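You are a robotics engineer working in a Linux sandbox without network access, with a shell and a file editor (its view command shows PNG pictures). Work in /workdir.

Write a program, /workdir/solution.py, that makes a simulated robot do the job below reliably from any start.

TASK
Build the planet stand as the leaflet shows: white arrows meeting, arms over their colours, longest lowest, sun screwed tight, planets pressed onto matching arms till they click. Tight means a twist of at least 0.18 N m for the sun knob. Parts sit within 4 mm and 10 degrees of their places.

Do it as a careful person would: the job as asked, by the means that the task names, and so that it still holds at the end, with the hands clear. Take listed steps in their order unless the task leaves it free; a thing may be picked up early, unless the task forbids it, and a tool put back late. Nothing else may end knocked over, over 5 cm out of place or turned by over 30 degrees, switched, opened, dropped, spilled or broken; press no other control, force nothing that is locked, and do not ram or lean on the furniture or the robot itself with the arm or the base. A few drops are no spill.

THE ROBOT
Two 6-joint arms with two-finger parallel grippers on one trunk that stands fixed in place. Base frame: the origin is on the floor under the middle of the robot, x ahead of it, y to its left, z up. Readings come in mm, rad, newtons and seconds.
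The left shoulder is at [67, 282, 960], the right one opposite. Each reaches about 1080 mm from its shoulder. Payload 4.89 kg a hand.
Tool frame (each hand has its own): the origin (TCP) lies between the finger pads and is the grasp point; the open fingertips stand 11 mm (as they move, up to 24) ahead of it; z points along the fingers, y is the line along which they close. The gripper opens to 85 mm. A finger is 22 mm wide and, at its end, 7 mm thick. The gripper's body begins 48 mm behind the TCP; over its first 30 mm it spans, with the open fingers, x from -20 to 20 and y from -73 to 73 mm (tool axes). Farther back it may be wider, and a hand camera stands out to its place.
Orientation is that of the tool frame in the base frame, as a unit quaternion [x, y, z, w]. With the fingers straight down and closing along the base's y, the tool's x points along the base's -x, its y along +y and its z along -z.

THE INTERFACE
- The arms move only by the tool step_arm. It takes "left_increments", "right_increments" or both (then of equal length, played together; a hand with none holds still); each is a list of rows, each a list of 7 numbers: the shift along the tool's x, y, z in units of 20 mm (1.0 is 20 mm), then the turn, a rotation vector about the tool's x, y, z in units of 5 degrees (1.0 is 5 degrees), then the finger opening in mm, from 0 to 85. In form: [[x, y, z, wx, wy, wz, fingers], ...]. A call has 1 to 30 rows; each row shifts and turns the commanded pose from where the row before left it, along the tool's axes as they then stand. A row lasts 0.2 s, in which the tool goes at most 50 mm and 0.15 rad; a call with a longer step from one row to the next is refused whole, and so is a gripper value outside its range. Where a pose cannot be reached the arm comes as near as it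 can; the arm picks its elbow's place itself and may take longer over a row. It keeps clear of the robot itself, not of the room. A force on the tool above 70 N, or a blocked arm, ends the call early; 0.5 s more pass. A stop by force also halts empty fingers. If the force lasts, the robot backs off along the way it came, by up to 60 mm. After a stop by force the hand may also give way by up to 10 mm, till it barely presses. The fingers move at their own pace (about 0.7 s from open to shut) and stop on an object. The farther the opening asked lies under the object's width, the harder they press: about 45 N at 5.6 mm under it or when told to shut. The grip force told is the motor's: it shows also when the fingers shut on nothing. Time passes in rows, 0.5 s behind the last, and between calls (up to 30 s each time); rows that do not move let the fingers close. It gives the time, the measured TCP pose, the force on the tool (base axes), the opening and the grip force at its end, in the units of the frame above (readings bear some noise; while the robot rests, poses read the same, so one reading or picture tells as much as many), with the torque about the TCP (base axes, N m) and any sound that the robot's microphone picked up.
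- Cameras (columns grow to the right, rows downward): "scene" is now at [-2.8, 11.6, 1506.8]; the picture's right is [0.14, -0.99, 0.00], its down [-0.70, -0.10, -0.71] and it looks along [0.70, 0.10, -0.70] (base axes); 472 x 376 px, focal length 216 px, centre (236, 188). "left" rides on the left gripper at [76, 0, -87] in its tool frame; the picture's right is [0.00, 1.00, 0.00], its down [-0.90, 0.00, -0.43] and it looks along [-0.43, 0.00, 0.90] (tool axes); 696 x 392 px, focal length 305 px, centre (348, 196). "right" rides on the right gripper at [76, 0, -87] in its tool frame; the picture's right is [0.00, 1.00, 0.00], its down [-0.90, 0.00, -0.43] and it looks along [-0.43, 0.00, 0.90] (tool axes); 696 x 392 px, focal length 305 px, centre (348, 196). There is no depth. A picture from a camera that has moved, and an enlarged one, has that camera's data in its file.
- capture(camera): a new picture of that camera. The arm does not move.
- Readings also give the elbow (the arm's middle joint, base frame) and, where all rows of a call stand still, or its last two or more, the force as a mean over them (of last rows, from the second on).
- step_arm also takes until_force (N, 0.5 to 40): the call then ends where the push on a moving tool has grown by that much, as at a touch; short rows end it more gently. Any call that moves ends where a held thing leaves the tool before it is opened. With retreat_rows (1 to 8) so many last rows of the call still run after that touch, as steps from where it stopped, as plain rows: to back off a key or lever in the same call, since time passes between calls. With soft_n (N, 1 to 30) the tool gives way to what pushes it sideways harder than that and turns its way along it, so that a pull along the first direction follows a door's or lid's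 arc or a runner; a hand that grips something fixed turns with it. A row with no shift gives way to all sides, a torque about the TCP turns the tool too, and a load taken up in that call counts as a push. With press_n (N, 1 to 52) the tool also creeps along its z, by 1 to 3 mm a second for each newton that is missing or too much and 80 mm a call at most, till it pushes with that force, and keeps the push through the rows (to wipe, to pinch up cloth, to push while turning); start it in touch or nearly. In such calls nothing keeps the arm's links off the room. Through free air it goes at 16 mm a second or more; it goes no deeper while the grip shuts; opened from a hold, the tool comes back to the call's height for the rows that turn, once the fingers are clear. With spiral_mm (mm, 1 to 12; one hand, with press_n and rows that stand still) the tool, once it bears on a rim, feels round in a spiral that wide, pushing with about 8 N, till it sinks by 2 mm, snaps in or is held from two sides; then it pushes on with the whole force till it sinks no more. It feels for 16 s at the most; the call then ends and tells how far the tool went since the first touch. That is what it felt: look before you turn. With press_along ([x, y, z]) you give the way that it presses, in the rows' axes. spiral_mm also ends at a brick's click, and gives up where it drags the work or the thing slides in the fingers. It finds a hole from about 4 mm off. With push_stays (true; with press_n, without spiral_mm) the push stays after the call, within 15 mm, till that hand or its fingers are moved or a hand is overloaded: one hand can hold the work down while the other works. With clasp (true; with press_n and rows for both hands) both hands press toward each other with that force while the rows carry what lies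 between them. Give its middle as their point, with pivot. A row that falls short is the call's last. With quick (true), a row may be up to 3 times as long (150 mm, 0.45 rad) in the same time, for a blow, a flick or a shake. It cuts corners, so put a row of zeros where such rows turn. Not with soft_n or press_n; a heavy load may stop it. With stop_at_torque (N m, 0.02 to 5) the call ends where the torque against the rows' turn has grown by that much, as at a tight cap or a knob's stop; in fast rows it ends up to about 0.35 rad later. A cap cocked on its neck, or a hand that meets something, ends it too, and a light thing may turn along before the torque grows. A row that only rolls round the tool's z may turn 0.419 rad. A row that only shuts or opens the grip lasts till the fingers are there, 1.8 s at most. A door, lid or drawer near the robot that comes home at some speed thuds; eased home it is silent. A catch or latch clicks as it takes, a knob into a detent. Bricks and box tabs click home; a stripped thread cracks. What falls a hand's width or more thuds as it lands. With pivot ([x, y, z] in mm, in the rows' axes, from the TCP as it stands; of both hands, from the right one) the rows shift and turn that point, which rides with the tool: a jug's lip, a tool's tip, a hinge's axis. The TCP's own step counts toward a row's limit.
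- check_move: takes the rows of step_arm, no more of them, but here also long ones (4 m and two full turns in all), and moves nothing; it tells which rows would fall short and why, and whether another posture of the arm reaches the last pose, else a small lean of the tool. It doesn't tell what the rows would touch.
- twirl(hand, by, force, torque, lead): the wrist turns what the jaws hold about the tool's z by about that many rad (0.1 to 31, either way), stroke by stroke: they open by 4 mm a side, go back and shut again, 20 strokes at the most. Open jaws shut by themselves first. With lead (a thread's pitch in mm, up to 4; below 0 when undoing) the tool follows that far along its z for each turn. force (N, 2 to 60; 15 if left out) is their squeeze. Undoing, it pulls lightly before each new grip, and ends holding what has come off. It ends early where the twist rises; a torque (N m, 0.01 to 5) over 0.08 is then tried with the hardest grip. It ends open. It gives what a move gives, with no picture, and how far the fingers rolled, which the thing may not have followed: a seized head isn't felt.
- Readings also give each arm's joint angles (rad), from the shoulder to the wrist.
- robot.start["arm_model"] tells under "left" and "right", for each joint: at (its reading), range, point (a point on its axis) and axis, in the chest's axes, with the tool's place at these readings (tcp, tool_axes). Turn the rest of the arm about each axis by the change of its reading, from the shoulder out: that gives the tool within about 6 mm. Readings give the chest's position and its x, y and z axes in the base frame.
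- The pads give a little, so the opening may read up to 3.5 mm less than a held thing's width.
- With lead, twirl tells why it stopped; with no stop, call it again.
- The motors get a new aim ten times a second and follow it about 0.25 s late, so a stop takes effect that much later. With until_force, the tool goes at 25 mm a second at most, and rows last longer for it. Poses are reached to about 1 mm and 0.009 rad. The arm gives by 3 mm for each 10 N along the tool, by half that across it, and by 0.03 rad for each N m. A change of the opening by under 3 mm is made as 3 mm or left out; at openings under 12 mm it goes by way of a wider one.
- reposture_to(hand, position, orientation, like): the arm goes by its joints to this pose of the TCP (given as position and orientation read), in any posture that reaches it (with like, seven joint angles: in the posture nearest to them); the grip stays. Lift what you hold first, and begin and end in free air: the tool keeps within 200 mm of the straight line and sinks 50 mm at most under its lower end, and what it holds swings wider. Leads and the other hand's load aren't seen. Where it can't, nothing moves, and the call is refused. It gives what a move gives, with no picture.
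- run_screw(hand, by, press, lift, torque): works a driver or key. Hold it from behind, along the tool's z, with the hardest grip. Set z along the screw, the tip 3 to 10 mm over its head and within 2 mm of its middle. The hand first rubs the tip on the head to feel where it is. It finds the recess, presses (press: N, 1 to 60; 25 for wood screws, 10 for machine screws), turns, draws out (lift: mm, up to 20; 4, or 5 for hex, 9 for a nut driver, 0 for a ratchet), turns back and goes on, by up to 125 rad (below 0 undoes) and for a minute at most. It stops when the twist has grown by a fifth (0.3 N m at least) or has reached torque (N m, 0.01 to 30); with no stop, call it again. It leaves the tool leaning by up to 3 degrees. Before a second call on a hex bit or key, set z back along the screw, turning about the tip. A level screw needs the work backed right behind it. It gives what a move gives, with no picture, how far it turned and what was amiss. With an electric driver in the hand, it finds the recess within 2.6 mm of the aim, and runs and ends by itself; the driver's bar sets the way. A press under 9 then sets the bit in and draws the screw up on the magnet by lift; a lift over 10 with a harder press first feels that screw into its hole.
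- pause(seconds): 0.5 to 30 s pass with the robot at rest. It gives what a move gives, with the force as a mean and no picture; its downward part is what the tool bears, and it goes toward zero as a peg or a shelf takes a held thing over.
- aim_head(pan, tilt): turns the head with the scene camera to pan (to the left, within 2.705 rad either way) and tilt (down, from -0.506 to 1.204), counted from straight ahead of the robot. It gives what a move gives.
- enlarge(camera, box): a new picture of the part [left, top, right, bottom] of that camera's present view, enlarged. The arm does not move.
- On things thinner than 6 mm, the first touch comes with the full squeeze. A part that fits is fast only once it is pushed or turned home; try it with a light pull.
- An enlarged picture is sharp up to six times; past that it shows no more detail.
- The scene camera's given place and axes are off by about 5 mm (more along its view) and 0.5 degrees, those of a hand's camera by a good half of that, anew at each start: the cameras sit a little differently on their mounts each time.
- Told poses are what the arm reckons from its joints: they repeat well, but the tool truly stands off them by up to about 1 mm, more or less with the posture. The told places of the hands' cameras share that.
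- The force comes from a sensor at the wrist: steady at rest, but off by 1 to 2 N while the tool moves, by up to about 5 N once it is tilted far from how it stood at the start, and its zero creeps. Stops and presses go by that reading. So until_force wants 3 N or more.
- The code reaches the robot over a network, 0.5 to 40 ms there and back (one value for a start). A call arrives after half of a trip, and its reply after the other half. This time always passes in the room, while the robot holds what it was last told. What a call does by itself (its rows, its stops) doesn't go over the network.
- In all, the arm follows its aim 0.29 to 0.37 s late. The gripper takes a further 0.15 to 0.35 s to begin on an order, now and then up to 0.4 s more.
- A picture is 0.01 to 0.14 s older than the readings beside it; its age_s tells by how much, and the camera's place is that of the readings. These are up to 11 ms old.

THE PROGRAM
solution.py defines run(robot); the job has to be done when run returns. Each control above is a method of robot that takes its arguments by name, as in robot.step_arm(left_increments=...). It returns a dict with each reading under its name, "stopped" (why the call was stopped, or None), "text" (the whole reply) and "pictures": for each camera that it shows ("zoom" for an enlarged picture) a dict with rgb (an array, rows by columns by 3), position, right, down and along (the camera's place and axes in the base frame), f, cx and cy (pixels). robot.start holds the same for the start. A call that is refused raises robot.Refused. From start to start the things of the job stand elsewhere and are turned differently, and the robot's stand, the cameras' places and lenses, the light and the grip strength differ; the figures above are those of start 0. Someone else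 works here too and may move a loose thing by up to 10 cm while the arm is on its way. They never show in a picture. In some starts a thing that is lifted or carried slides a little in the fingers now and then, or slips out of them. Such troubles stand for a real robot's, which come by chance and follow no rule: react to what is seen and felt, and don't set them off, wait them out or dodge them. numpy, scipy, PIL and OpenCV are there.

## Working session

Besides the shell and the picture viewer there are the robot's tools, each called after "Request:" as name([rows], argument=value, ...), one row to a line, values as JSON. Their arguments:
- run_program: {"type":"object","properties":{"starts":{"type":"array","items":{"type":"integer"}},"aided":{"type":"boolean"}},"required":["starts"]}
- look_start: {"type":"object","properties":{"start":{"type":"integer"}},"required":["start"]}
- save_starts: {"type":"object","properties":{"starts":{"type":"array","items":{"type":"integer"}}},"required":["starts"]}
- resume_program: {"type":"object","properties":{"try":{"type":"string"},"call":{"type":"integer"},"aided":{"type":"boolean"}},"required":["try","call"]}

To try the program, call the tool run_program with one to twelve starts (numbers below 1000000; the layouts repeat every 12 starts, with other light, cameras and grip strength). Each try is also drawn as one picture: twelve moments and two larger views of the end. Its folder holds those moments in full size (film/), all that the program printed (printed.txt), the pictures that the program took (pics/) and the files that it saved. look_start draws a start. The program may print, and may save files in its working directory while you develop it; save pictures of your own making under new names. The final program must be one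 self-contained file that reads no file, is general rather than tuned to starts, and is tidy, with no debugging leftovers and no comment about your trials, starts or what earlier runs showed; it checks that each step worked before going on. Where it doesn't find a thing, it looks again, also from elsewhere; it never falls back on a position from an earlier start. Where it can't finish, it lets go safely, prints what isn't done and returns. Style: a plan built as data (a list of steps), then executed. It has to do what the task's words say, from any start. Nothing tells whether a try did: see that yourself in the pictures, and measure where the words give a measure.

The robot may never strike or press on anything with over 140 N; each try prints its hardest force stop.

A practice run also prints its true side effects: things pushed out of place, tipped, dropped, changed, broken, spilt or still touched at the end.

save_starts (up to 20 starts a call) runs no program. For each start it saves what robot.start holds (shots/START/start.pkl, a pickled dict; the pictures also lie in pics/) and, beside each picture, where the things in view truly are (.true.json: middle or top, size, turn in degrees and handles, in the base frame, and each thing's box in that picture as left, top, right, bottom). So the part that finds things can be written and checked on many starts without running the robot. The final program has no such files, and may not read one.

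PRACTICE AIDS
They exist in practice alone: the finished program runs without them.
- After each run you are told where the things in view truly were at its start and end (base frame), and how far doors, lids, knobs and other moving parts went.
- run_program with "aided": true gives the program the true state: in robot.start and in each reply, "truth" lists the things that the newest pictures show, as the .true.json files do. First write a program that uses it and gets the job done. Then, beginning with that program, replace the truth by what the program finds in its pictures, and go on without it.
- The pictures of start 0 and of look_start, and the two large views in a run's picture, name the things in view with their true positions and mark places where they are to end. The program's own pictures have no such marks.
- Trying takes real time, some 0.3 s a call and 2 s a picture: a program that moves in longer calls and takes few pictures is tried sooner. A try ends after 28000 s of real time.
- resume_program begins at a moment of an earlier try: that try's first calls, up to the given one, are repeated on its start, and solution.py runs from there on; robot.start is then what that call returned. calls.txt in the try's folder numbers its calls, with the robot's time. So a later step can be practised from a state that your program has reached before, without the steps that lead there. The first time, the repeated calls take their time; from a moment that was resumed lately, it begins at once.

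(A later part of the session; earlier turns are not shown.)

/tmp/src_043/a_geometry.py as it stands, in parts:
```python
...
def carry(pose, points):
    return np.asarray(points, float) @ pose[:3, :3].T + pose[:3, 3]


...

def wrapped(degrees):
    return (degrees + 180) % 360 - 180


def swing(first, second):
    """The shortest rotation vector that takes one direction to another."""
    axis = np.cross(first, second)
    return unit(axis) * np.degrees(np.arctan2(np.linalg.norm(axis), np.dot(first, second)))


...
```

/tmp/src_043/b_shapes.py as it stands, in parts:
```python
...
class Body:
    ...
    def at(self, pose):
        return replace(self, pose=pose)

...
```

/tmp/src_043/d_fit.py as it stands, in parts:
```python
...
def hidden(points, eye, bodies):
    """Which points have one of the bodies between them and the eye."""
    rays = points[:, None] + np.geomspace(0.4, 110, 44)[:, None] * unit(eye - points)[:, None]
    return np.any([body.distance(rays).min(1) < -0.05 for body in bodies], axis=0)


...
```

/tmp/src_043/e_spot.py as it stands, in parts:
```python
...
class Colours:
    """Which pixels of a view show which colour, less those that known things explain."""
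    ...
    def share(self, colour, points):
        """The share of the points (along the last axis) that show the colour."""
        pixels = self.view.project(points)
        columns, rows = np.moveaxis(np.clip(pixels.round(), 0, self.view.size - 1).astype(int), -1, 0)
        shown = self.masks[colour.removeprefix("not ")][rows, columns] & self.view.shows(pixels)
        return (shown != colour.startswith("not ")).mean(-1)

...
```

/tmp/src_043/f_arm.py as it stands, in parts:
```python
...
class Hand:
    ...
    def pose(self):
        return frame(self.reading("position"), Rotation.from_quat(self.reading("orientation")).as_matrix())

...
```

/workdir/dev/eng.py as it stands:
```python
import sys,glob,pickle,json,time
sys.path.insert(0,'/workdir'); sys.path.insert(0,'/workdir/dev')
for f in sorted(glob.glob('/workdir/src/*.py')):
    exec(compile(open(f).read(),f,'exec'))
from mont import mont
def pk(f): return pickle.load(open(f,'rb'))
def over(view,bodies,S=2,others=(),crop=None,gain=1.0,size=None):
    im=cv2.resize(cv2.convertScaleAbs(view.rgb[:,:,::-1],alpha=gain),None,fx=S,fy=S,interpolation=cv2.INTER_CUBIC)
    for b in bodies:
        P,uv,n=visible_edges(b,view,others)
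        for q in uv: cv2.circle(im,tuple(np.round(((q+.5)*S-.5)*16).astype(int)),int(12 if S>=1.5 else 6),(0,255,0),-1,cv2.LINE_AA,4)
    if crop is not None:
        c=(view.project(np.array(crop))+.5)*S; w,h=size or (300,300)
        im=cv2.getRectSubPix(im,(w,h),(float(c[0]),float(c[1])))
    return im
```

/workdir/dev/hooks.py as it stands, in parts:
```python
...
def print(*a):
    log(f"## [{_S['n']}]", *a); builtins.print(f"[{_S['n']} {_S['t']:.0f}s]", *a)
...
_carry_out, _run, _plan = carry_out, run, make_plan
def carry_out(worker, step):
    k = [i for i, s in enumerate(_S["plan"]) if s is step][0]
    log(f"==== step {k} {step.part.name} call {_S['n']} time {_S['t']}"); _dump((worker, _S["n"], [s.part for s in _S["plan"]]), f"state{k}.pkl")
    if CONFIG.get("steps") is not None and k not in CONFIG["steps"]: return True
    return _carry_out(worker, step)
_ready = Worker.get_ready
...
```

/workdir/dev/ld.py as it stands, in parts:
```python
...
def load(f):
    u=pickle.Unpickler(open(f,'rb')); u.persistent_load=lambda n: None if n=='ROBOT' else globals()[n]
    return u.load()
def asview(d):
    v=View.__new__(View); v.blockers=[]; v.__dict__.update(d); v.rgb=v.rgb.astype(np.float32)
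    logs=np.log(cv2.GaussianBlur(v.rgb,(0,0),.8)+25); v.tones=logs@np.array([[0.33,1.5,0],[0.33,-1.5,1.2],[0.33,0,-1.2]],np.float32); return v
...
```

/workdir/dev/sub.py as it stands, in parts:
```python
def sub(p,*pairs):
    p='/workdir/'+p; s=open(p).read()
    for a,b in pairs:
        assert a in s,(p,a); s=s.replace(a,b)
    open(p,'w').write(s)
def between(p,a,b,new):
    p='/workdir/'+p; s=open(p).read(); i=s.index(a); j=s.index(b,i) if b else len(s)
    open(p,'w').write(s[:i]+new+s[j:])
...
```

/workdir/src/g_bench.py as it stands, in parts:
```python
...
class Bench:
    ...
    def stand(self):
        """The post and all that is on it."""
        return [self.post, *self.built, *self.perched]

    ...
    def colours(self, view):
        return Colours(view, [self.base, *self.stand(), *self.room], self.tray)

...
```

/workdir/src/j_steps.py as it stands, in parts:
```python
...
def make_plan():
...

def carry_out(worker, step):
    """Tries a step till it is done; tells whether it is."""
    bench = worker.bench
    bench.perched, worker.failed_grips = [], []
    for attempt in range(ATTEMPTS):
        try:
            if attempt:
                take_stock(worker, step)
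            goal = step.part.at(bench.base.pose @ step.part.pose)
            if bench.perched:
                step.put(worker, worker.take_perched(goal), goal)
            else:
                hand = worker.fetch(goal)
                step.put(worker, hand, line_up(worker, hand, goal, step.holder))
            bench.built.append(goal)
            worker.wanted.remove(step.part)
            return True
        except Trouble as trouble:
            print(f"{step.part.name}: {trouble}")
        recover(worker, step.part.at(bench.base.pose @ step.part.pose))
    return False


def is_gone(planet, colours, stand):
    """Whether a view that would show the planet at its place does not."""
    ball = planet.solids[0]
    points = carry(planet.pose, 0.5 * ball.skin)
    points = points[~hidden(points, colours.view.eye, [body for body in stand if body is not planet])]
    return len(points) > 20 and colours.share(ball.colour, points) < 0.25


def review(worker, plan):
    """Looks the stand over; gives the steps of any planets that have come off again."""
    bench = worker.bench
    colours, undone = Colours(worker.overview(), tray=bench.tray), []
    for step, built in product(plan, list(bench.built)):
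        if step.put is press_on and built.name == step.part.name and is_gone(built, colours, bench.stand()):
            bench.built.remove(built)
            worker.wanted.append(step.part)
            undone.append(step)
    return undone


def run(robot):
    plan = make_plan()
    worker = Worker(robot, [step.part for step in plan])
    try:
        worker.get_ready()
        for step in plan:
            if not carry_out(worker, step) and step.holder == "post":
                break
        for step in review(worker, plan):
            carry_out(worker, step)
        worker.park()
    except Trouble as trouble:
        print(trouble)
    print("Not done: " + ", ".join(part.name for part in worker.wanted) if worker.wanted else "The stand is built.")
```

```bash
cd /workdir && cat src/h_plan.py; cat dev/build.py dev/sub.py
```

```text
# --------------------------------------------------------------------------
# Choosing grasps, viewpoints and routes
# --------------------------------------------------------------------------

HOVER = 16.0
SLACK = 2.5
DETOURS = ((0, 0), (100, 0), (150, 0), (150, 0.25), (210, 0), (210, 0.25), (260, 0.15), (210, 0.6),
           (300, 0.4), (300, 1))


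@dataclass(eq=False)
class Grasp:
    """The tool's pose in a part's frame, and the way out in the robot's.

    Grasps of one style differ only by a turn about the part's axis.
    """
    pose: np.ndarray
    style: tuple
    cost: float
    way: np.ndarray = None


def corner_grasp(corner, width, azimuth, lean, roll):
    """The grasp that has the pads' lowest corners at this point."""
    axes = leaning(azimuth, lean, roll)
    to_corner = fingertip(width) * axes[:, 2] + 11 * axes[:, 0] * np.sign(axes[:, 0] @ heading(azimuth))
    return Grasp(frame(corner - to_corner, axes), (lean, roll), ((lean - 28) / 25) ** 2)


@lru_cache(maxsize=None)
def ring_grasps(width):
    """The pads' lowest corners take the hub's sides, so that the post passes in front of the hand."""
    return [corner_grasp(np.interp(lean, (0, 23, 42, 70), (11, 3, 3, -3)) * heading(azimuth) - 4 * UP,
                         width, azimuth, lean, roll)
            for azimuth, lean, roll in product(span(0, 350, 10), (0, 10, 20, 26, 31, 36, 42, 50, 60, 70), (0, 180))]


@lru_cache(maxsize=None)
def bar_grasps(length):
    """The pads take an arm's bar, from any of its four sides, or the boss at its end."""
    from_top = [corner_grasp(np.array([x, 0, -4.0]), BAR_WIDTH, azimuth, lean, roll)
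                for x, azimuth, lean, roll in product(span(24, length - 22, 8), (0, 180), (0, 20, 35, 50), (0, 180))]
    return [replace(grasp, pose=turned(grasp.pose, (side, 0, 0), -UP), cost=grasp.cost + grasp.pose[0, 3] / length)
            for grasp in from_top for side in (0, 90, 180, 270)] + \
        [replace(grasp, pose=shifted(grasp.pose, (length, 0, 8.5)), cost=grasp.cost + 1)
         for grasp in ring_grasps(BAR_WIDTH)]


@lru_cache(maxsize=None)
def knob_grasps(width):
    """The ends of the pads take the ball."""
    grasps = []
    for azimuth, lean, roll, twist in product(span(0, 345, 15), span(10, 150, 10), (0, 180), (0, -15, 15, -30, 30)):
        axes = leaning(azimuth, lean, roll + twist)
        middle = np.array([0, 0, fingertip(width) - 0.28 * width])
        cost = ((lean - 50) / 40) ** 2 + (twist / 40) ** 2
        grasps.append(Grasp(frame(-axes @ middle, axes), (lean, roll + twist), cost))
    return grasps


def grasps_from_above(part, lift=0.0):
    """The grasps that suit the part as it lies, made shallower by the lift."""
    if part.width == BAR_WIDTH:
        grasps, askew = bar_grasps(part.solids[-1].at[0]), 0.5
    else:
        grasps, askew = (knob_grasps if part.knob else ring_grasps)(part.width), 0.3
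    upward = part.pose[2, :3]
    return [replace(grasp, pose=shifted(grasp.pose, lift * upward)) if lift else grasp for grasp in grasps
            if upward @ grasp.pose[:3, 2] < -0.45 and abs(upward @ grasp.pose[:3, 1]) < askew]


def gaps(hand, pose, obstacles, shut, opened):
    """For each obstacle, its distance from the fingers and from the rest of the hand and arm."""
    fingers, palm = (body.at(pose) for body in make_hand(round(shut), round(opened)))
    links = hand.arm.links(pose)
    rows = []
    for obstacle in obstacles:
        distances = obstacle.distance(np.vstack([links, pose[:3, 3]]))
        near = [gap_between(body, obstacle) if distances[-1] < reach else reach
                for body, reach in ((fingers, 90), (palm, 260))]
        rows.append((near[0], min(near[1], distances[:-1].min() - LINK_RADIUS)))
    return np.array(rows)


def arm_fits(hand, pose, obstacles):
    """Whether the arm reaches the pose with its links clear of everything."""
    links = hand.arm.links(pose)
    return hand.arm.strain(pose, 2 * SLACK) < np.inf \
        and min(body.distance(links).min() for body in obstacles) > LINK_RADIUS


def clearance(hand, pose, obstacles, opening):
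    """How far the hand, its arm and its load are from everything."""
    least = gaps(hand, pose, obstacles, opening, opening).min()
    if hand.held is None:
        return least
    load = hand.held.at(pose @ hand.held.pose)
    return min(least, *(gap_between(load, obstacle) for obstacle in obstacles))


def awkwardness(hand, pose, part, obstacles, slack=0.0):
    """The cost of having the hand on a part in this pose: infinite where it cannot be."""
    strain = hand.arm.strain(pose, slack) + hand.arm.strain(raised(pose, 40), slack) / 2
    if strain == np.inf:
        return strain
    rest = Body("rest", part.solids[1:], part.pose) if part.solids[1:] else None
    fingers, palm = gaps(hand, pose, obstacles + ([rest] if rest else []), part.width, part.opening).T
    if fingers.min() < -slack or palm.min() < 3 - slack:
        return np.inf
    return strain + 2 * np.exp(-fingers / 2.5).sum() + 3 * np.exp(-palm / 6).sum()


def way_out(hand, pose, part, obstacles):
    """The way that the hand leaves with a part: up, or backward from under the stand's arms; None if there is none."""
    overhead = [body for body in obstacles
                if body.place[2] > part.place[2] + 8 and body.distance(part.place[None])[0] < 150]

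    def passes(shift, body):
        return gap_between(part.at(shifted(part.pose, shift)), body) > 1 \
            and gaps(hand, shifted(pose, shift), [body], part.width, part.opening).min() > 1

    backward = -pose[:3, 2]
    return next((way for way in unit(np.array([UP, UP + backward, backward, backward * (1, 1, 0.3)]))
                 if all(passes(distance * way, body) for distance in (20, 40, 10, 30) for body in overhead)), None)


def cheapest(options, surcharge, effort):
    """Adds a surcharge that is slow to reckon to the cheaper of the options (cost, ...); lists them by the sum."""
    found = []
    for cost, *rest in sorted(options, key=lambda option: option[0]):
        if cost == np.inf or len(found) == effort:
            break
        cost += surcharge(*rest)
        if cost < np.inf:
            found.append((cost, *rest))
    return sorted(found, key=lambda option: option[0])


def placing(hand, grasp, goal, obstacles, effort=5, slack=0.0):
    """The cost and the tool's pose for bringing a part to its goal; a knob's collar must be in the camera's view."""
    if goal.knob and unit(carry(grasp, CAMERA_MOUNT[:3, 3]))[2] > 0.6:
        return np.inf, None
    poses = [goal.pose @ level((0, 0, 0), spin) @ grasp for spin in ([0] if goal.keyed else span(0, 345, 15))]
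    options = [(hand.arm.strain(raised(pose, goal.way + HOVER), slack), pose) for pose in poses]
    found = cheapest(options, lambda pose: awkwardness(hand, pose, goal, obstacles, slack), effort)
    return found[0] if found else (np.inf, None)


def placing_pose(hand, goal, obstacles):
    """The tool's pose for placing the part as it is held, or None; a ring may be let go just short of its seat."""
    short = 0.0 if goal.knob else SLACK
    pose = placing(hand, inverse(hand.held.pose), goal.at(raised(goal.pose, short)), obstacles, 12, SLACK)[1]
    return None if pose is None else raised(pose, -short)


def placing_costs(goal, obstacles):
    """A function that gives, and remembers, the cost of placing the part with a hand and grasp."""
    known = {}

    def cost(hand, grasp):
        key = (hand, grasp if goal.keyed else grasp.style)
        if key not in known:
            known[key] = placing(hand, grasp.pose, goal, obstacles)[0]
        return known[key]
    return cost


def reaching(hand, part, grasp):
    """The cost of reaching a part, which grows on the other arm's side."""
    over = -np.sign(hand.arm.shoulder[1]) * part.place[1]
    return np.inf if over > 330 else max(over, 0) / 300 + hand.arm.strain(part.pose @ grasp)


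def no_cost(hand, grasp):
    return 0.0


def choose_grasp(part, hands, obstacles, shunned, onward=no_cost, lift=0.0):
    """The cost, hand and grasp that are best for picking the part up, given the cost of going on with it.

    Closing the fingers along a shunned direction costs extra.
    """
    def surcharge(hand, grasp):
        cost = onward(hand, grasp)
        return cost if cost == np.inf else cost + awkwardness(hand, part.pose @ grasp.pose, part, obstacles)

    def dislike(grasp):
        return 3 * sum(abs(direction @ part.pose[:3, :3] @ grasp.pose[:3, 1]) > 0.92 for direction in shunned)

    options = [(grasp.cost + dislike(grasp) + reaching(hand, part, grasp.pose), hand, grasp)
               for hand in hands for grasp in grasps_from_above(part, lift)]
    for cost, hand, grasp in cheapest(options, surcharge, 40):
        way = way_out(hand, part.pose @ grasp.pose, part, obstacles)
        if way is not None:
            return cost, hand, replace(grasp, way=way)
    return np.inf, None, None


def resting_axes(hand):
    """How to lay the held part down: a ring level, a knob with its collar low, as nearly as the hand allows."""
    axes = (hand.picked_at @ hand.held.pose)[:3, :3]
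    for angle in np.linspace(max(tilt_of(axes) - 85 * hand.held.knob, 0), 0, 19):
        rotation = turn(angle * unit(swing(axes[:, 2], UP)))
        _, closing, pointing = rotation[2] @ hand.picked_at[:3, :3]
        if abs(closing) < 0.72 and pointing < -0.3:
            break
    return rotation @ axes


def resting_poses(hand, bench):
    """The held part turned every way on clear places of the tray; each with its cost."""
    others = [body for body in bench.obstacles() if body not in (bench.table, bench.tray)]
    part = hand.held.at(frame(axes=resting_axes(hand)))
    fingers, palm = (body.at(part.pose @ inverse(hand.held.pose))
                     for body in make_hand(round(part.width), round(part.opening)))
    height = -min(body.points()[:, 2].min() + sunk for body, sunk in ((part, 0), (fingers, 1), (palm, 0)))
    places = carry(bench.tray.pose, grid(span(-360, 360, 30), span(-130, 130, 26), height))
    for yaw in span(0, 340, 20):
        laid = turned(part.pose, yaw * UP)
        points = places[:, None] + carry(laid, part.skin[::len(part.skin) // 40])
        room = np.min([body.distance(points).min(1) for body in others], axis=0)
        inside = bench.tray.distance(points * (1, 1, 0) + (bench.floor - 4) * UP).max(1) < -3.9
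        for place, free in zip(places[inside & (room > 12)], room[inside & (room > 12)]):
            yield 3 * np.exp(-free / 20) + abs(place[0] - bench.tray.place[0] + 40) / 200, part.at(shifted(laid, place))


def laying_pose(hand, hands, bench, onward):
    """The tool's pose for laying the held part where a hand can go on with it, or anywhere clear, or where it was."""
    grasp, obstacles = inverse(hand.held.pose), bench.obstacles()
    options = [(cost + reaching(hand, laid, grasp), laid) for cost, laid in resting_poses(hand, bench)]
    options = [option for option in options if option[0] < np.inf]
    if not options:
        return hand.picked_at
    sequels = cheapest([(next_grasp.cost, taker, next_grasp) for taker in hands
                        for next_grasp in grasps_from_above(options[0][1])], onward, 60)[:12:2]
    relays = [(cost + later + 2 * reaching(taker, laid, next_grasp.pose), laid, taker, next_grasp.pose)
              for cost, laid in options for later, taker, next_grasp in sequels]

    def laying(laid):
        return awkwardness(hand, laid.pose @ grasp, laid, obstacles, 2 * SLACK)

    def relaying(laid, taker, next_grasp):
        cost = laying(laid)
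        return cost if cost == np.inf else cost + awkwardness(taker, laid.pose @ next_grasp, laid, obstacles)

    found = cheapest(sorted(relays, key=lambda relay: relay[0])[:600], relaying, 20) or cheapest(options, laying, 10)
    return found[0][1].pose @ grasp if found else hand.picked_at


def viewpoint(hand, point, obstacles, screens, distance, shunned=()):
    """A free pose from which the hand's camera sees the point obliquely, past the screens, along no shunned ray."""
    options, now = [], hand.arm.posture(hand.pose)[0]
    for far, azimuth, lean, roll in product((1, 1.25, 1.6), span(0, 330, 30), (0, 15, 30, 45), span(0, 315, 45)):
        axes = leaning(azimuth, lean, roll)
        ray = axes @ CAMERA_MOUNT[:3, 2]
        if 0.72 < -ray[2] < 0.95 and all(ray @ other < 0.93 for other in shunned):
            pose = frame(point - far * distance * ray - axes @ CAMERA_MOUNT[:3, 3], axes)
            turning = np.linalg.norm(hand.arm.posture(pose)[0] - now)
            options.append((hand.arm.strain(pose) + 2 * far + ray[2] + lean / 60 + turning / 400, pose, ray))
    for cost, pose, ray in sorted(options, key=lambda option: option[0]):
        line = point - np.outer(span(35, distance, 5), ray)
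        if cost < np.inf and min(body.distance(line).min() for body in screens) > 15 \
                and clearance(hand, pose, obstacles, WIDE_OPEN) > 25:
            return pose
    return None


def sighting_poses(hand, above, tip, obstacles, screens):
    """Two free poses near the one above a tip from which the camera sees it past the held part, the nearer last."""
    aside = unit(above[:3, 1] * (1, 1, 0))
    stub = np.vstack([tip + around(4.5, -depth, 8) for depth in (0, 4, 8, 12)])
    carried = [*make_hand(round(hand.width), round(hand.width)), hand.held]
    options = []
    for offset in product((0, -22, 22, -50, 50, -105, 105), (0, -25, 25), (0, 15, 40)):
        pose = shifted(above, offset @ np.array([np.cross(aside, UP), aside, UP]))
        local = carry(inverse(pose @ CAMERA_MOUNT), stub)
        shown = np.all(abs(local[:, :2]) * HAND_FOCAL < local[:, 2:] * (HAND_PICTURE / 2 - 12), axis=1)
        blockers = [body.at(pose @ body.pose) for body in carried] + screens
        shown &= ~hidden(stub, carry(pose, CAMERA_MOUNT[:3, 3]), blockers)
        if shown.mean() > 0.4:
            options.append((np.linalg.norm(offset) / 200 - shown.mean() + hand.arm.strain(pose, SLACK) / 5, pose))
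    poses = []
    for cost, pose in sorted(options, key=lambda option: option[0]):
        if cost < np.inf and len(poses) < 2 and all(np.linalg.norm(pose - other) > 35 for other in poses) \
                and clearance(hand, pose, obstacles, hand.width) > 6:
            poses.append(pose)
    return sorted(poses, key=lambda pose: -np.linalg.norm(pose - above))


def free_round(hand, pose, sun, obstacles):
    """Whether the hand has room to be in this pose on its way round the sun."""
    return hand.arm.strain(pose) + hand.arm.strain(raised(pose, 40)) / 2 < 1.1 \
        and gaps(hand, pose, obstacles, sun.width, sun.opening).min() > 6


def free_turn(hand, sun, way, obstacles):
    """By how many degrees, up to 60, the hand can go round the sun this way (1 is counter-clockwise)."""
    return next((angle - 10 for angle in span(10, 60, 10)
                 if not free_round(hand, turned(hand.pose, way * angle * UP, sun.place), sun, obstacles)), 60.0)


def widest_sweep(hand, sun, obstacles):
    """The longest free way round the sun in degrees, and the tool's pose at its clockwise end."""
    sweeps = []
    for (lean, roll), grasp in {grasp.style: grasp for grasp in knob_grasps(sun.width)}.items():
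        if 30 <= lean <= 80 and roll in (0, 180):
            poses = [level(sun.place, spin) @ grasp.pose for spin in span(0, 350, 10)]
            free = [free_round(hand, pose, sun, obstacles) for pose in poses] * 2
            sweeps += [(10.0 * (free[first:first + 25] + [False]).index(False) - 10, pose)
                       for first, pose in enumerate(poses)]
    return max(sweeps, key=lambda sweep: sweep[0])


def ways(hand, target, floor):
    """Ways to the target, as corner poses: on low for a share of the way, with or without turning, then up and over."""
    start, home = hand.pose, np.array([600, 0.4 * hand.arm.shoulder[1], 0])
    start_pan, end_pan = (hand.arm.posture(pose)[0][0] for pose in (start, target))

    def lifted(pose, height, back):
        return shifted(pose, max(floor + height - pose[2, 3], 0) * UP + back * (home - pose[:3, 3]) * (1, 1, 0))

    for share, (model, pan) in product((0, 0.35, 0.6), ((start, start_pan), (target, end_pan))):
        low = frame(start[:3, 3] + share * (target - start)[:3, 3] * (1, 1, 0),
                    turn((start_pan + share * (end_pan - start_pan) - pan) * UP) @ model[:3, :3])
        for detour in DETOURS:
            for rise in (lifted(low, *detour), low)[:1 + (detour[0] > 0)]:
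                yield start, low, rise, lifted(target, *detour), target


def route(hand, target, bench):
    """Poses that lead to the target through free air, in short steps if it is narrow.

    A part is carried slowly, and as low and as far from the table's front edge as there is room for.
    """
    ends, opening, obstacles = (hand.pose, target), max(hand.opening, hand.width), bench.obstacles()
    end_gaps = [clearance(hand, pose, obstacles, opening) for pose in ends]
    leeway = next((leeway for leeway in (4, 8, 14) if hand.arm.strain(hand.pose, leeway - 1) < np.inf), 25)
    known = {}

    def free(pose, margin):
        if pose.tobytes() not in known:
            reached = hand.arm.strain(pose, leeway) < np.inf
            known[pose.tobytes()] = clearance(hand, pose, obstacles, opening) if reached else -np.inf
        needed = min(margin, *(min(0.7 * gap, gap - 1) + 0.15 * np.linalg.norm(pose[:3, 3] - end[:3, 3])
                               + 0.1 * np.linalg.norm(turn_between(pose, end)) for gap, end in zip(end_gaps, ends)))
        return known[pose.tobytes()] > needed

    def cost(poses):
        x, _, z = np.transpose([pose[:3, 3] for pose in poses])
        hazard = np.maximum(z - bench.floor - 70, 0) + np.maximum(bench.tray.place[0] - 90 - x, 0)
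        return len(poses) + (hand.held is not None) * hazard.sum() / 15

    for margin, step in ((15, 30 if hand.held is None else 20), (4, 12)):
        options = [[pose for start, end in zip(corners, corners[1:]) if not np.allclose(start, end)
                    for pose in hand.arm.blend(start, end, step)] for corners in ways(hand, target, bench.floor)]
        for poses in sorted(options, key=cost):
            order = sorted(range(len(poses)), key=lambda index: (poses[index].tobytes() not in known, index % 4))
            if all(free(poses[index], margin) for index in order):
                return poses
    return None


import sys,glob,base64,argparse,pickle,io,re
p=argparse.ArgumentParser(); p.add_argument('--final',action='store_true'); p.add_argument('--steps'); p.add_argument('--resume',nargs=2); p.add_argument('--script'); p.add_argument('--drops',type=float); p.add_argument('--cases',nargs='*'); a=p.parse_args()
src=''.join(open(f).read() for f in sorted(glob.glob('/workdir/src/*.py')))
if not a.final:
    C={}
    if a.drops: C['drops']=a.drops
    if a.steps: C['steps']=eval('['+a.steps+']')
    if a.resume:
        run,k=a.resume; C['state']=base64.b64encode(open(f'/workdir/runs/{run}/state{k}.pkl','rb').read()).decode(); C['from']=int(k) if k.isdigit() else 0
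        C['model']=base64.b64encode(pickle.dumps(pickle.load(open('/workdir/shots/0/start.pkl','rb'))['arm_model'])).decode()
        print([l for l in open(f'/workdir/runs/{run}/log.txt') if l.startswith(f'==== step {k} ')])
    if a.cases:
        C['cases']={}; C['model']=base64.b64encode(pickle.dumps(pickle.load(open('/workdir/shots/0/start.pkl','rb'))['arm_model'])).decode()
        for c in a.cases:
            run,k,*n=c.split(':'); L=[l.split() for l in open(f'/workdir/runs/{run}/log.txt') if re.match(r'\d+ \d+s ',l)]
            l=[l for l in L if not n or int(l[0])<=int(n[0])][-1]; print(run,'call',l[0],l[1])
            C['cases'][float(l[1][:-1])]=(base64.b64encode(open(f'/workdir/runs/{run}/state{k}.pkl','rb').read()).decode(),int(k))
    if a.script: C['script']=open(a.script).read()
    src+=f'\n\nCONFIG={C!r}\n'+open('/workdir/dev/hooks.py').read()
compile(src,'solution.py','exec'); open('/workdir/solution.py','w').write(src); print(len(src.splitlines()),'lines')
def sub(p,*pairs):
    p='/workdir/'+p; s=open(p).read()
    for a,b in pairs:
        assert a in s,(p,a); s=s.replace(a,b)
    open(p,'w').write(s)
def between(p,a,b,new):
    p='/workdir/'+p; s=open(p).read(); i=s.index(a); j=s.index(b,i) if b else len(s)
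    open(p,'w').write(s[:i]+new+s[j:])
def rep(p,a,b): sub(p,(a,b))
```

```bash
cd /workdir && cat > /tmp/p.py <<'EOF'
import sys; sys.path.insert(0,'/workdir/dev')
from sub import *
between('src/j_steps.py','def is_gone(','def review(','''def is_gone(planet, colours, stand):
    """Whether a view that is clear to the planet's place does not show it."""
    ball = planet.solids[0]
    screened = hidden(carry(planet.pose, ball.skin), colours.view.eye, [body for body in stand if body is not planet])
    return screened.mean() < 0.1 and colours.share(ball.colour, carry(planet.pose, 0.5 * ball.skin)) < 0.25


''')
sub('src/j_steps.py',
 ('''def carry_out(worker, step):
    """Tries a step till it is done; tells whether it is."""''','''def carry_out(worker, step, again=False):
    """Tries a step, for the first time or again, till it is done; tells whether it is."""'''),
 ('''            if attempt:
                take_stock''','''            if attempt or again:
                take_stock'''),
 ('''        for step in review(worker, plan):
            carry_out(worker, step)''','''        for step in review(worker, plan):
            carry_out(worker, step, again=True)'''))
sub('dev/hooks.py',('def carry_out(worker, step):\n','def carry_out(worker, step, again=False):\n'),('return _carry_out(worker, step)','return _carry_out(worker, step, again)'))
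EOF
python3 /tmp/p.py; cat dev/ld.py; ls runs/043_start{88,91,95}/survey*.pkl
```

```text
from dims import *
import io
from PIL import Image
def load(f):
    u=pickle.Unpickler(open(f,'rb')); u.persistent_load=lambda n: None if n=='ROBOT' else globals()[n]
    return u.load()
def asview(d):
    v=View.__new__(View); v.blockers=[]; v.__dict__.update(d); v.rgb=v.rgb.astype(np.float32)
    logs=np.log(cv2.GaussianBlur(v.rgb,(0,0),.8)+25); v.tones=logs@np.array([[0.33,1.5,0],[0.33,-1.5,1.2],[0.33,0,-1.2]],np.float32); return v
def picview(f,corr=np.eye(4)):
    d=json.load(open(f[:-4]+'.json')); d['rgb']=np.array(Image.open(f).convert('RGB')); return View(d,corr)
np.set_printoptions(precision=2,suppress=True,linewidth=200)
runs/043_start88/survey129.pkl
runs/043_start88/survey219.pkl
runs/043_start88/survey26.pkl
runs/043_start88/survey275.pkl
runs/043_start88/survey426.pkl
runs/043_start88/survey532.pkl
runs/043_start88/survey713.pkl
runs/043_start88/survey858.pkl
runs/043_start88/survey899.pkl
runs/043_start88/survey905.pkl
runs/043_start88/survey908.pkl
runs/043_start88/survey910.pkl
runs/043_start88/survey912.pkl
runs/043_start88/survey914.pkl
runs/043_start88/survey916.pkl
runs/043_start88/survey920.pkl
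runs/043_start88/survey923.pkl
runs/043_start88/survey926.pkl
runs/043_start91/survey26.pkl
runs/043_start91/survey718.pkl
runs/043_start91/survey724.pkl
runs/043_start91/survey727.pkl
runs/043_start91/survey729.pkl
runs/043_start91/survey731.pkl
runs/043_start91/survey733.pkl
runs/043_start91/survey786.pkl
runs/043_start91/survey792.pkl
runs/043_start91/survey794.pkl
runs/043_start91/survey796.pkl
runs/043_start91/survey804.pkl
runs/043_start91/survey813.pkl
runs/043_start91/survey822.pkl
runs/043_start91/survey828.pkl
runs/043_start91/survey831.pkl
runs/043_start91/survey834.pkl
runs/043_start95/survey1026.pkl
runs/043_start95/survey1032.pkl
runs/043_start95/survey1034.pkl
runs/043_start95/survey1036.pkl
runs/043_start95/survey1038.pkl
runs/043_start95/survey1051.pkl
runs/043_start95/survey1053.pkl
runs/043_start95/survey1058.pkl
runs/043_start95/survey252.pkl
runs/043_start95/survey26.pkl
runs/043_start95/survey738.pkl
runs/043_start95/survey744.pkl
runs/043_start95/survey748.pkl
runs/043_start95/survey810.pkl
runs/043_start95/survey816.pkl
runs/043_start95/survey819.pkl
runs/043_start95/survey821.pkl
runs/043_start95/survey823.pkl
runs/043_start95/survey835.pkl
runs/043_start95/survey837.pkl
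runs/043_start95/survey841.pkl
runs/043_start95/survey869.pkl
runs/043_start95/survey875.pkl
runs/043_start95/survey877.pkl
runs/043_start95/survey879.pkl
runs/043_start95/survey881.pkl
runs/043_start95/survey892.pkl
runs/043_start95/survey894.pkl
runs/043_start95/survey898.pkl
runs/043_start95/survey963.pkl
runs/043_start95/survey969.pkl
runs/043_start95/survey972.pkl
runs/043_start95/survey974.pkl
runs/043_start95/survey976.pkl
runs/043_start95/survey988.pkl
runs/043_start95/survey990.pkl
runs/043_start95/survey993.pkl
```

```bash
cd /workdir && head -12 dev/dims.py; python3 dev/build.py; cat > /tmp/trev.py <<'EOF'
import sys; sys.path.insert(0,'/workdir/dev')
from ld import *
for f in ('043_start88/survey899.pkl','043_start91/survey718.pkl','043_start95/survey738.pkl'):
    bench,view,parts=load('/workdir/runs/'+f); view=asview(view)
    plan=make_plan(); o=[s for s in plan if s.part.name=='orange planet'][0].part
    bench.built.append(o.at(bench.base.pose@o.pose)); c=Colours(view,tray=bench.tray)
    for p in bench.built:
        if p.name.endswith('planet'):
            ball=p.solids[0]; st=bench.stand()
            sc=hidden(carry(p.pose,ball.skin),view.eye,[b for b in st if b is not p])
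            print(f,p.name,round(sc.mean(),2),round(float(c.share(ball.colour,carry(p.pose,0.5*ball.skin))),2))
EOF
python3 /tmp/trev.py
```

```text
from eng import *
def fitdims(make,d0,items,iters=12,sig=None,spread=(3,3,3,10,10,5),span=10,others=(),anchor=0):
    """make(d,key)->Body; items: list of [key,pose,views(,spread)]"""
    names=list(d0); d=dict(d0); n=len(names); tot=np.zeros(n+6*len(items))
    for it in range(iters):
        w0=max(1.8,span*0.5*0.7**it); J=[];M=[];T=[]
        for k,item in enumerate(items):
            key,pose,views=item[:3]; b=make(d,key).at(pose)
            bs=[make({**d,nm:d[nm]+1e-3},key) for nm in names]
            for v in views:
                eye=carry(inverse(pose),v.eye); sp=max(.5,5/v.pixels_per_mm(b.place))+1.234e-2
                E=lambda bb:np.vstack([s.edges(eye,sp) for s in bb.solids])
2316 lines
043_start88/survey899.pkl green planet 0.04 1.0
043_start88/survey899.pkl grey planet 0.0 1.0
043_start88/survey899.pkl red planet 0.0 0.98
043_start88/survey899.pkl blue planet 0.0 0.95
043_start88/survey899.pkl orange planet 0.35 0.0
043_start91/survey718.pkl green planet 0.1 1.0
043_start91/survey718.pkl grey planet 0.0 1.0
043_start91/survey718.pkl red planet 0.0 0.94
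043_start91/survey718.pkl blue planet 0.0 0.9
043_start91/survey718.pkl orange planet 0.35 0.03
043_start95/survey738.pkl green planet 0.11 1.0
043_start95/survey738.pkl grey planet 0.0 1.0
043_start95/survey738.pkl red planet 0.0 0.92
043_start95/survey738.pkl blue planet 0.0 0.92
043_start95/survey738.pkl orange planet 0.35 0.0
```

```bash
cd /workdir && python3 dev/build.py --final && cat > /tmp/unused.py <<'EOF'
import ast,re,collections
src=open('/workdir/solution.py').read(); t=ast.parse(src)
names=collections.Counter()
for n in ast.walk(t):
    if isinstance(n,ast.Name) and isinstance(n.ctx,ast.Load): names[n.id]+=1
    if isinstance(n,ast.Attribute) and isinstance(n.ctx,ast.Load): names[n.attr]+=1
defs=[]
for n in ast.walk(t):
    if isinstance(n,(ast.FunctionDef,ast.ClassDef)): defs.append(n.name)
    if isinstance(n,(ast.Import,ast.ImportFrom)): defs+= [a.asname or a.name for a in n.names]
    if isinstance(n,ast.Attribute) and isinstance(n.ctx,ast.Store): defs.append(n.attr)
for n in t.body:
    if isinstance(n,ast.Assign):
        defs+=[x.id for x in ast.walk(n) if isinstance(x,ast.Name) and isinstance(x.ctx,ast.Store)]
print('unused',[d for d in defs if not names[d] and not d.startswith('__')])
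# unused locals / params, undefined names
import builtins
glob=set(defs)|set(dir(builtins))
for f in ast.walk(t):
    if isinstance(f,ast.FunctionDef):
        st={x.id for x in ast.walk(f) if isinstance(x,ast.Name) and isinstance(x.ctx,ast.Store)}|{a.arg for x in ast.walk(f) if isinstance(x,ast.arguments) for a in x.args+x.kwonlyargs+[y for y in (x.vararg,x.kwarg) if y]}|{h.name for h in ast.walk(f) if isinstance(h,ast.ExceptHandler)}
        ld={x.id for x in ast.walk(f) if isinstance(x,ast.Name) and isinstance(x.ctx,ast.Load)}
        if st-ld-{'_','self',None}: print(f.name,'unused',st-ld-{'_','self',None})
        if ld-st-glob and f.col_offset<=4: print(f.name,'free',ld-st-glob)
print(max(map(len,src.splitlines())), [l for l in src.splitlines() if '#' in l and not l.startswith('# ')], 'open(' in src)
EOF
python3 /tmp/unused.py; grep -n "Refused" solution.py; tail -5 solution.py; cp -r src /tmp/src_044
```

```text
2166 lines
unused ['wrapped', 'run']
no_cost unused {'hand', 'grasp'}
edges unused {'eye'}
merit free {'others'}
guesses free {'part'}
passes free {'hand', 'part'}
cost free {'goal', 'known'}
surcharge free {'part'}
dislike free {'shunned', 'part'}
laying free {'hand', 'grasp'}
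lifted free {'home'}
free free {'end_gaps', 'ends', 'hand', 'leeway', 'known'}
cost free {'hand'}
120 ['    # Moving', '    # Finding', '    # Holding'] False
            carry_out(worker, step, again=True)
        worker.park()
    except Trouble as trouble:
        print(trouble)
    print("Not done: " + ", ".join(part.name for part in worker.wanted) if worker.wanted else "The stand is built.")
```

```bash
cd /workdir && cat > /tmp/p.py <<'EOF'
import sys; sys.path.insert(0,'/workdir/dev')
from sub import *
between('src/a_geometry.py','def wrapped(','def swing(','')
sub('src/j_steps.py',
 ('''        except Trouble as trouble:
            print(f"{step.part.name}: {trouble}")''','''        except (Trouble, worker.robot.Refused) as trouble:
            print(f"{step.part.name}: {trouble}")'''),
 ('''    except Trouble as trouble:
        print(trouble)''','''    except (Trouble, robot.Refused) as trouble:
        print(trouble)'''))
EOF
python3 /tmp/p.py && python3 dev/build.py --final && python3 /tmp/unused.py | head -1 && python3 -c "
import importlib.util,sys
s=importlib.util.spec_from_file_location('solution','/workdir/solution.py'); m=importlib.util.module_from_spec(s); sys.modules['solution']=m; s.loader.exec_module(m); print(len(m.make_plan()))" && rm -rf /tmp/src_044 __pycache__ && cp -r src /tmp/src_044 && cp solution.py /tmp/solution_044.py
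```

```text
2162 lines
unused ['run']
17
```

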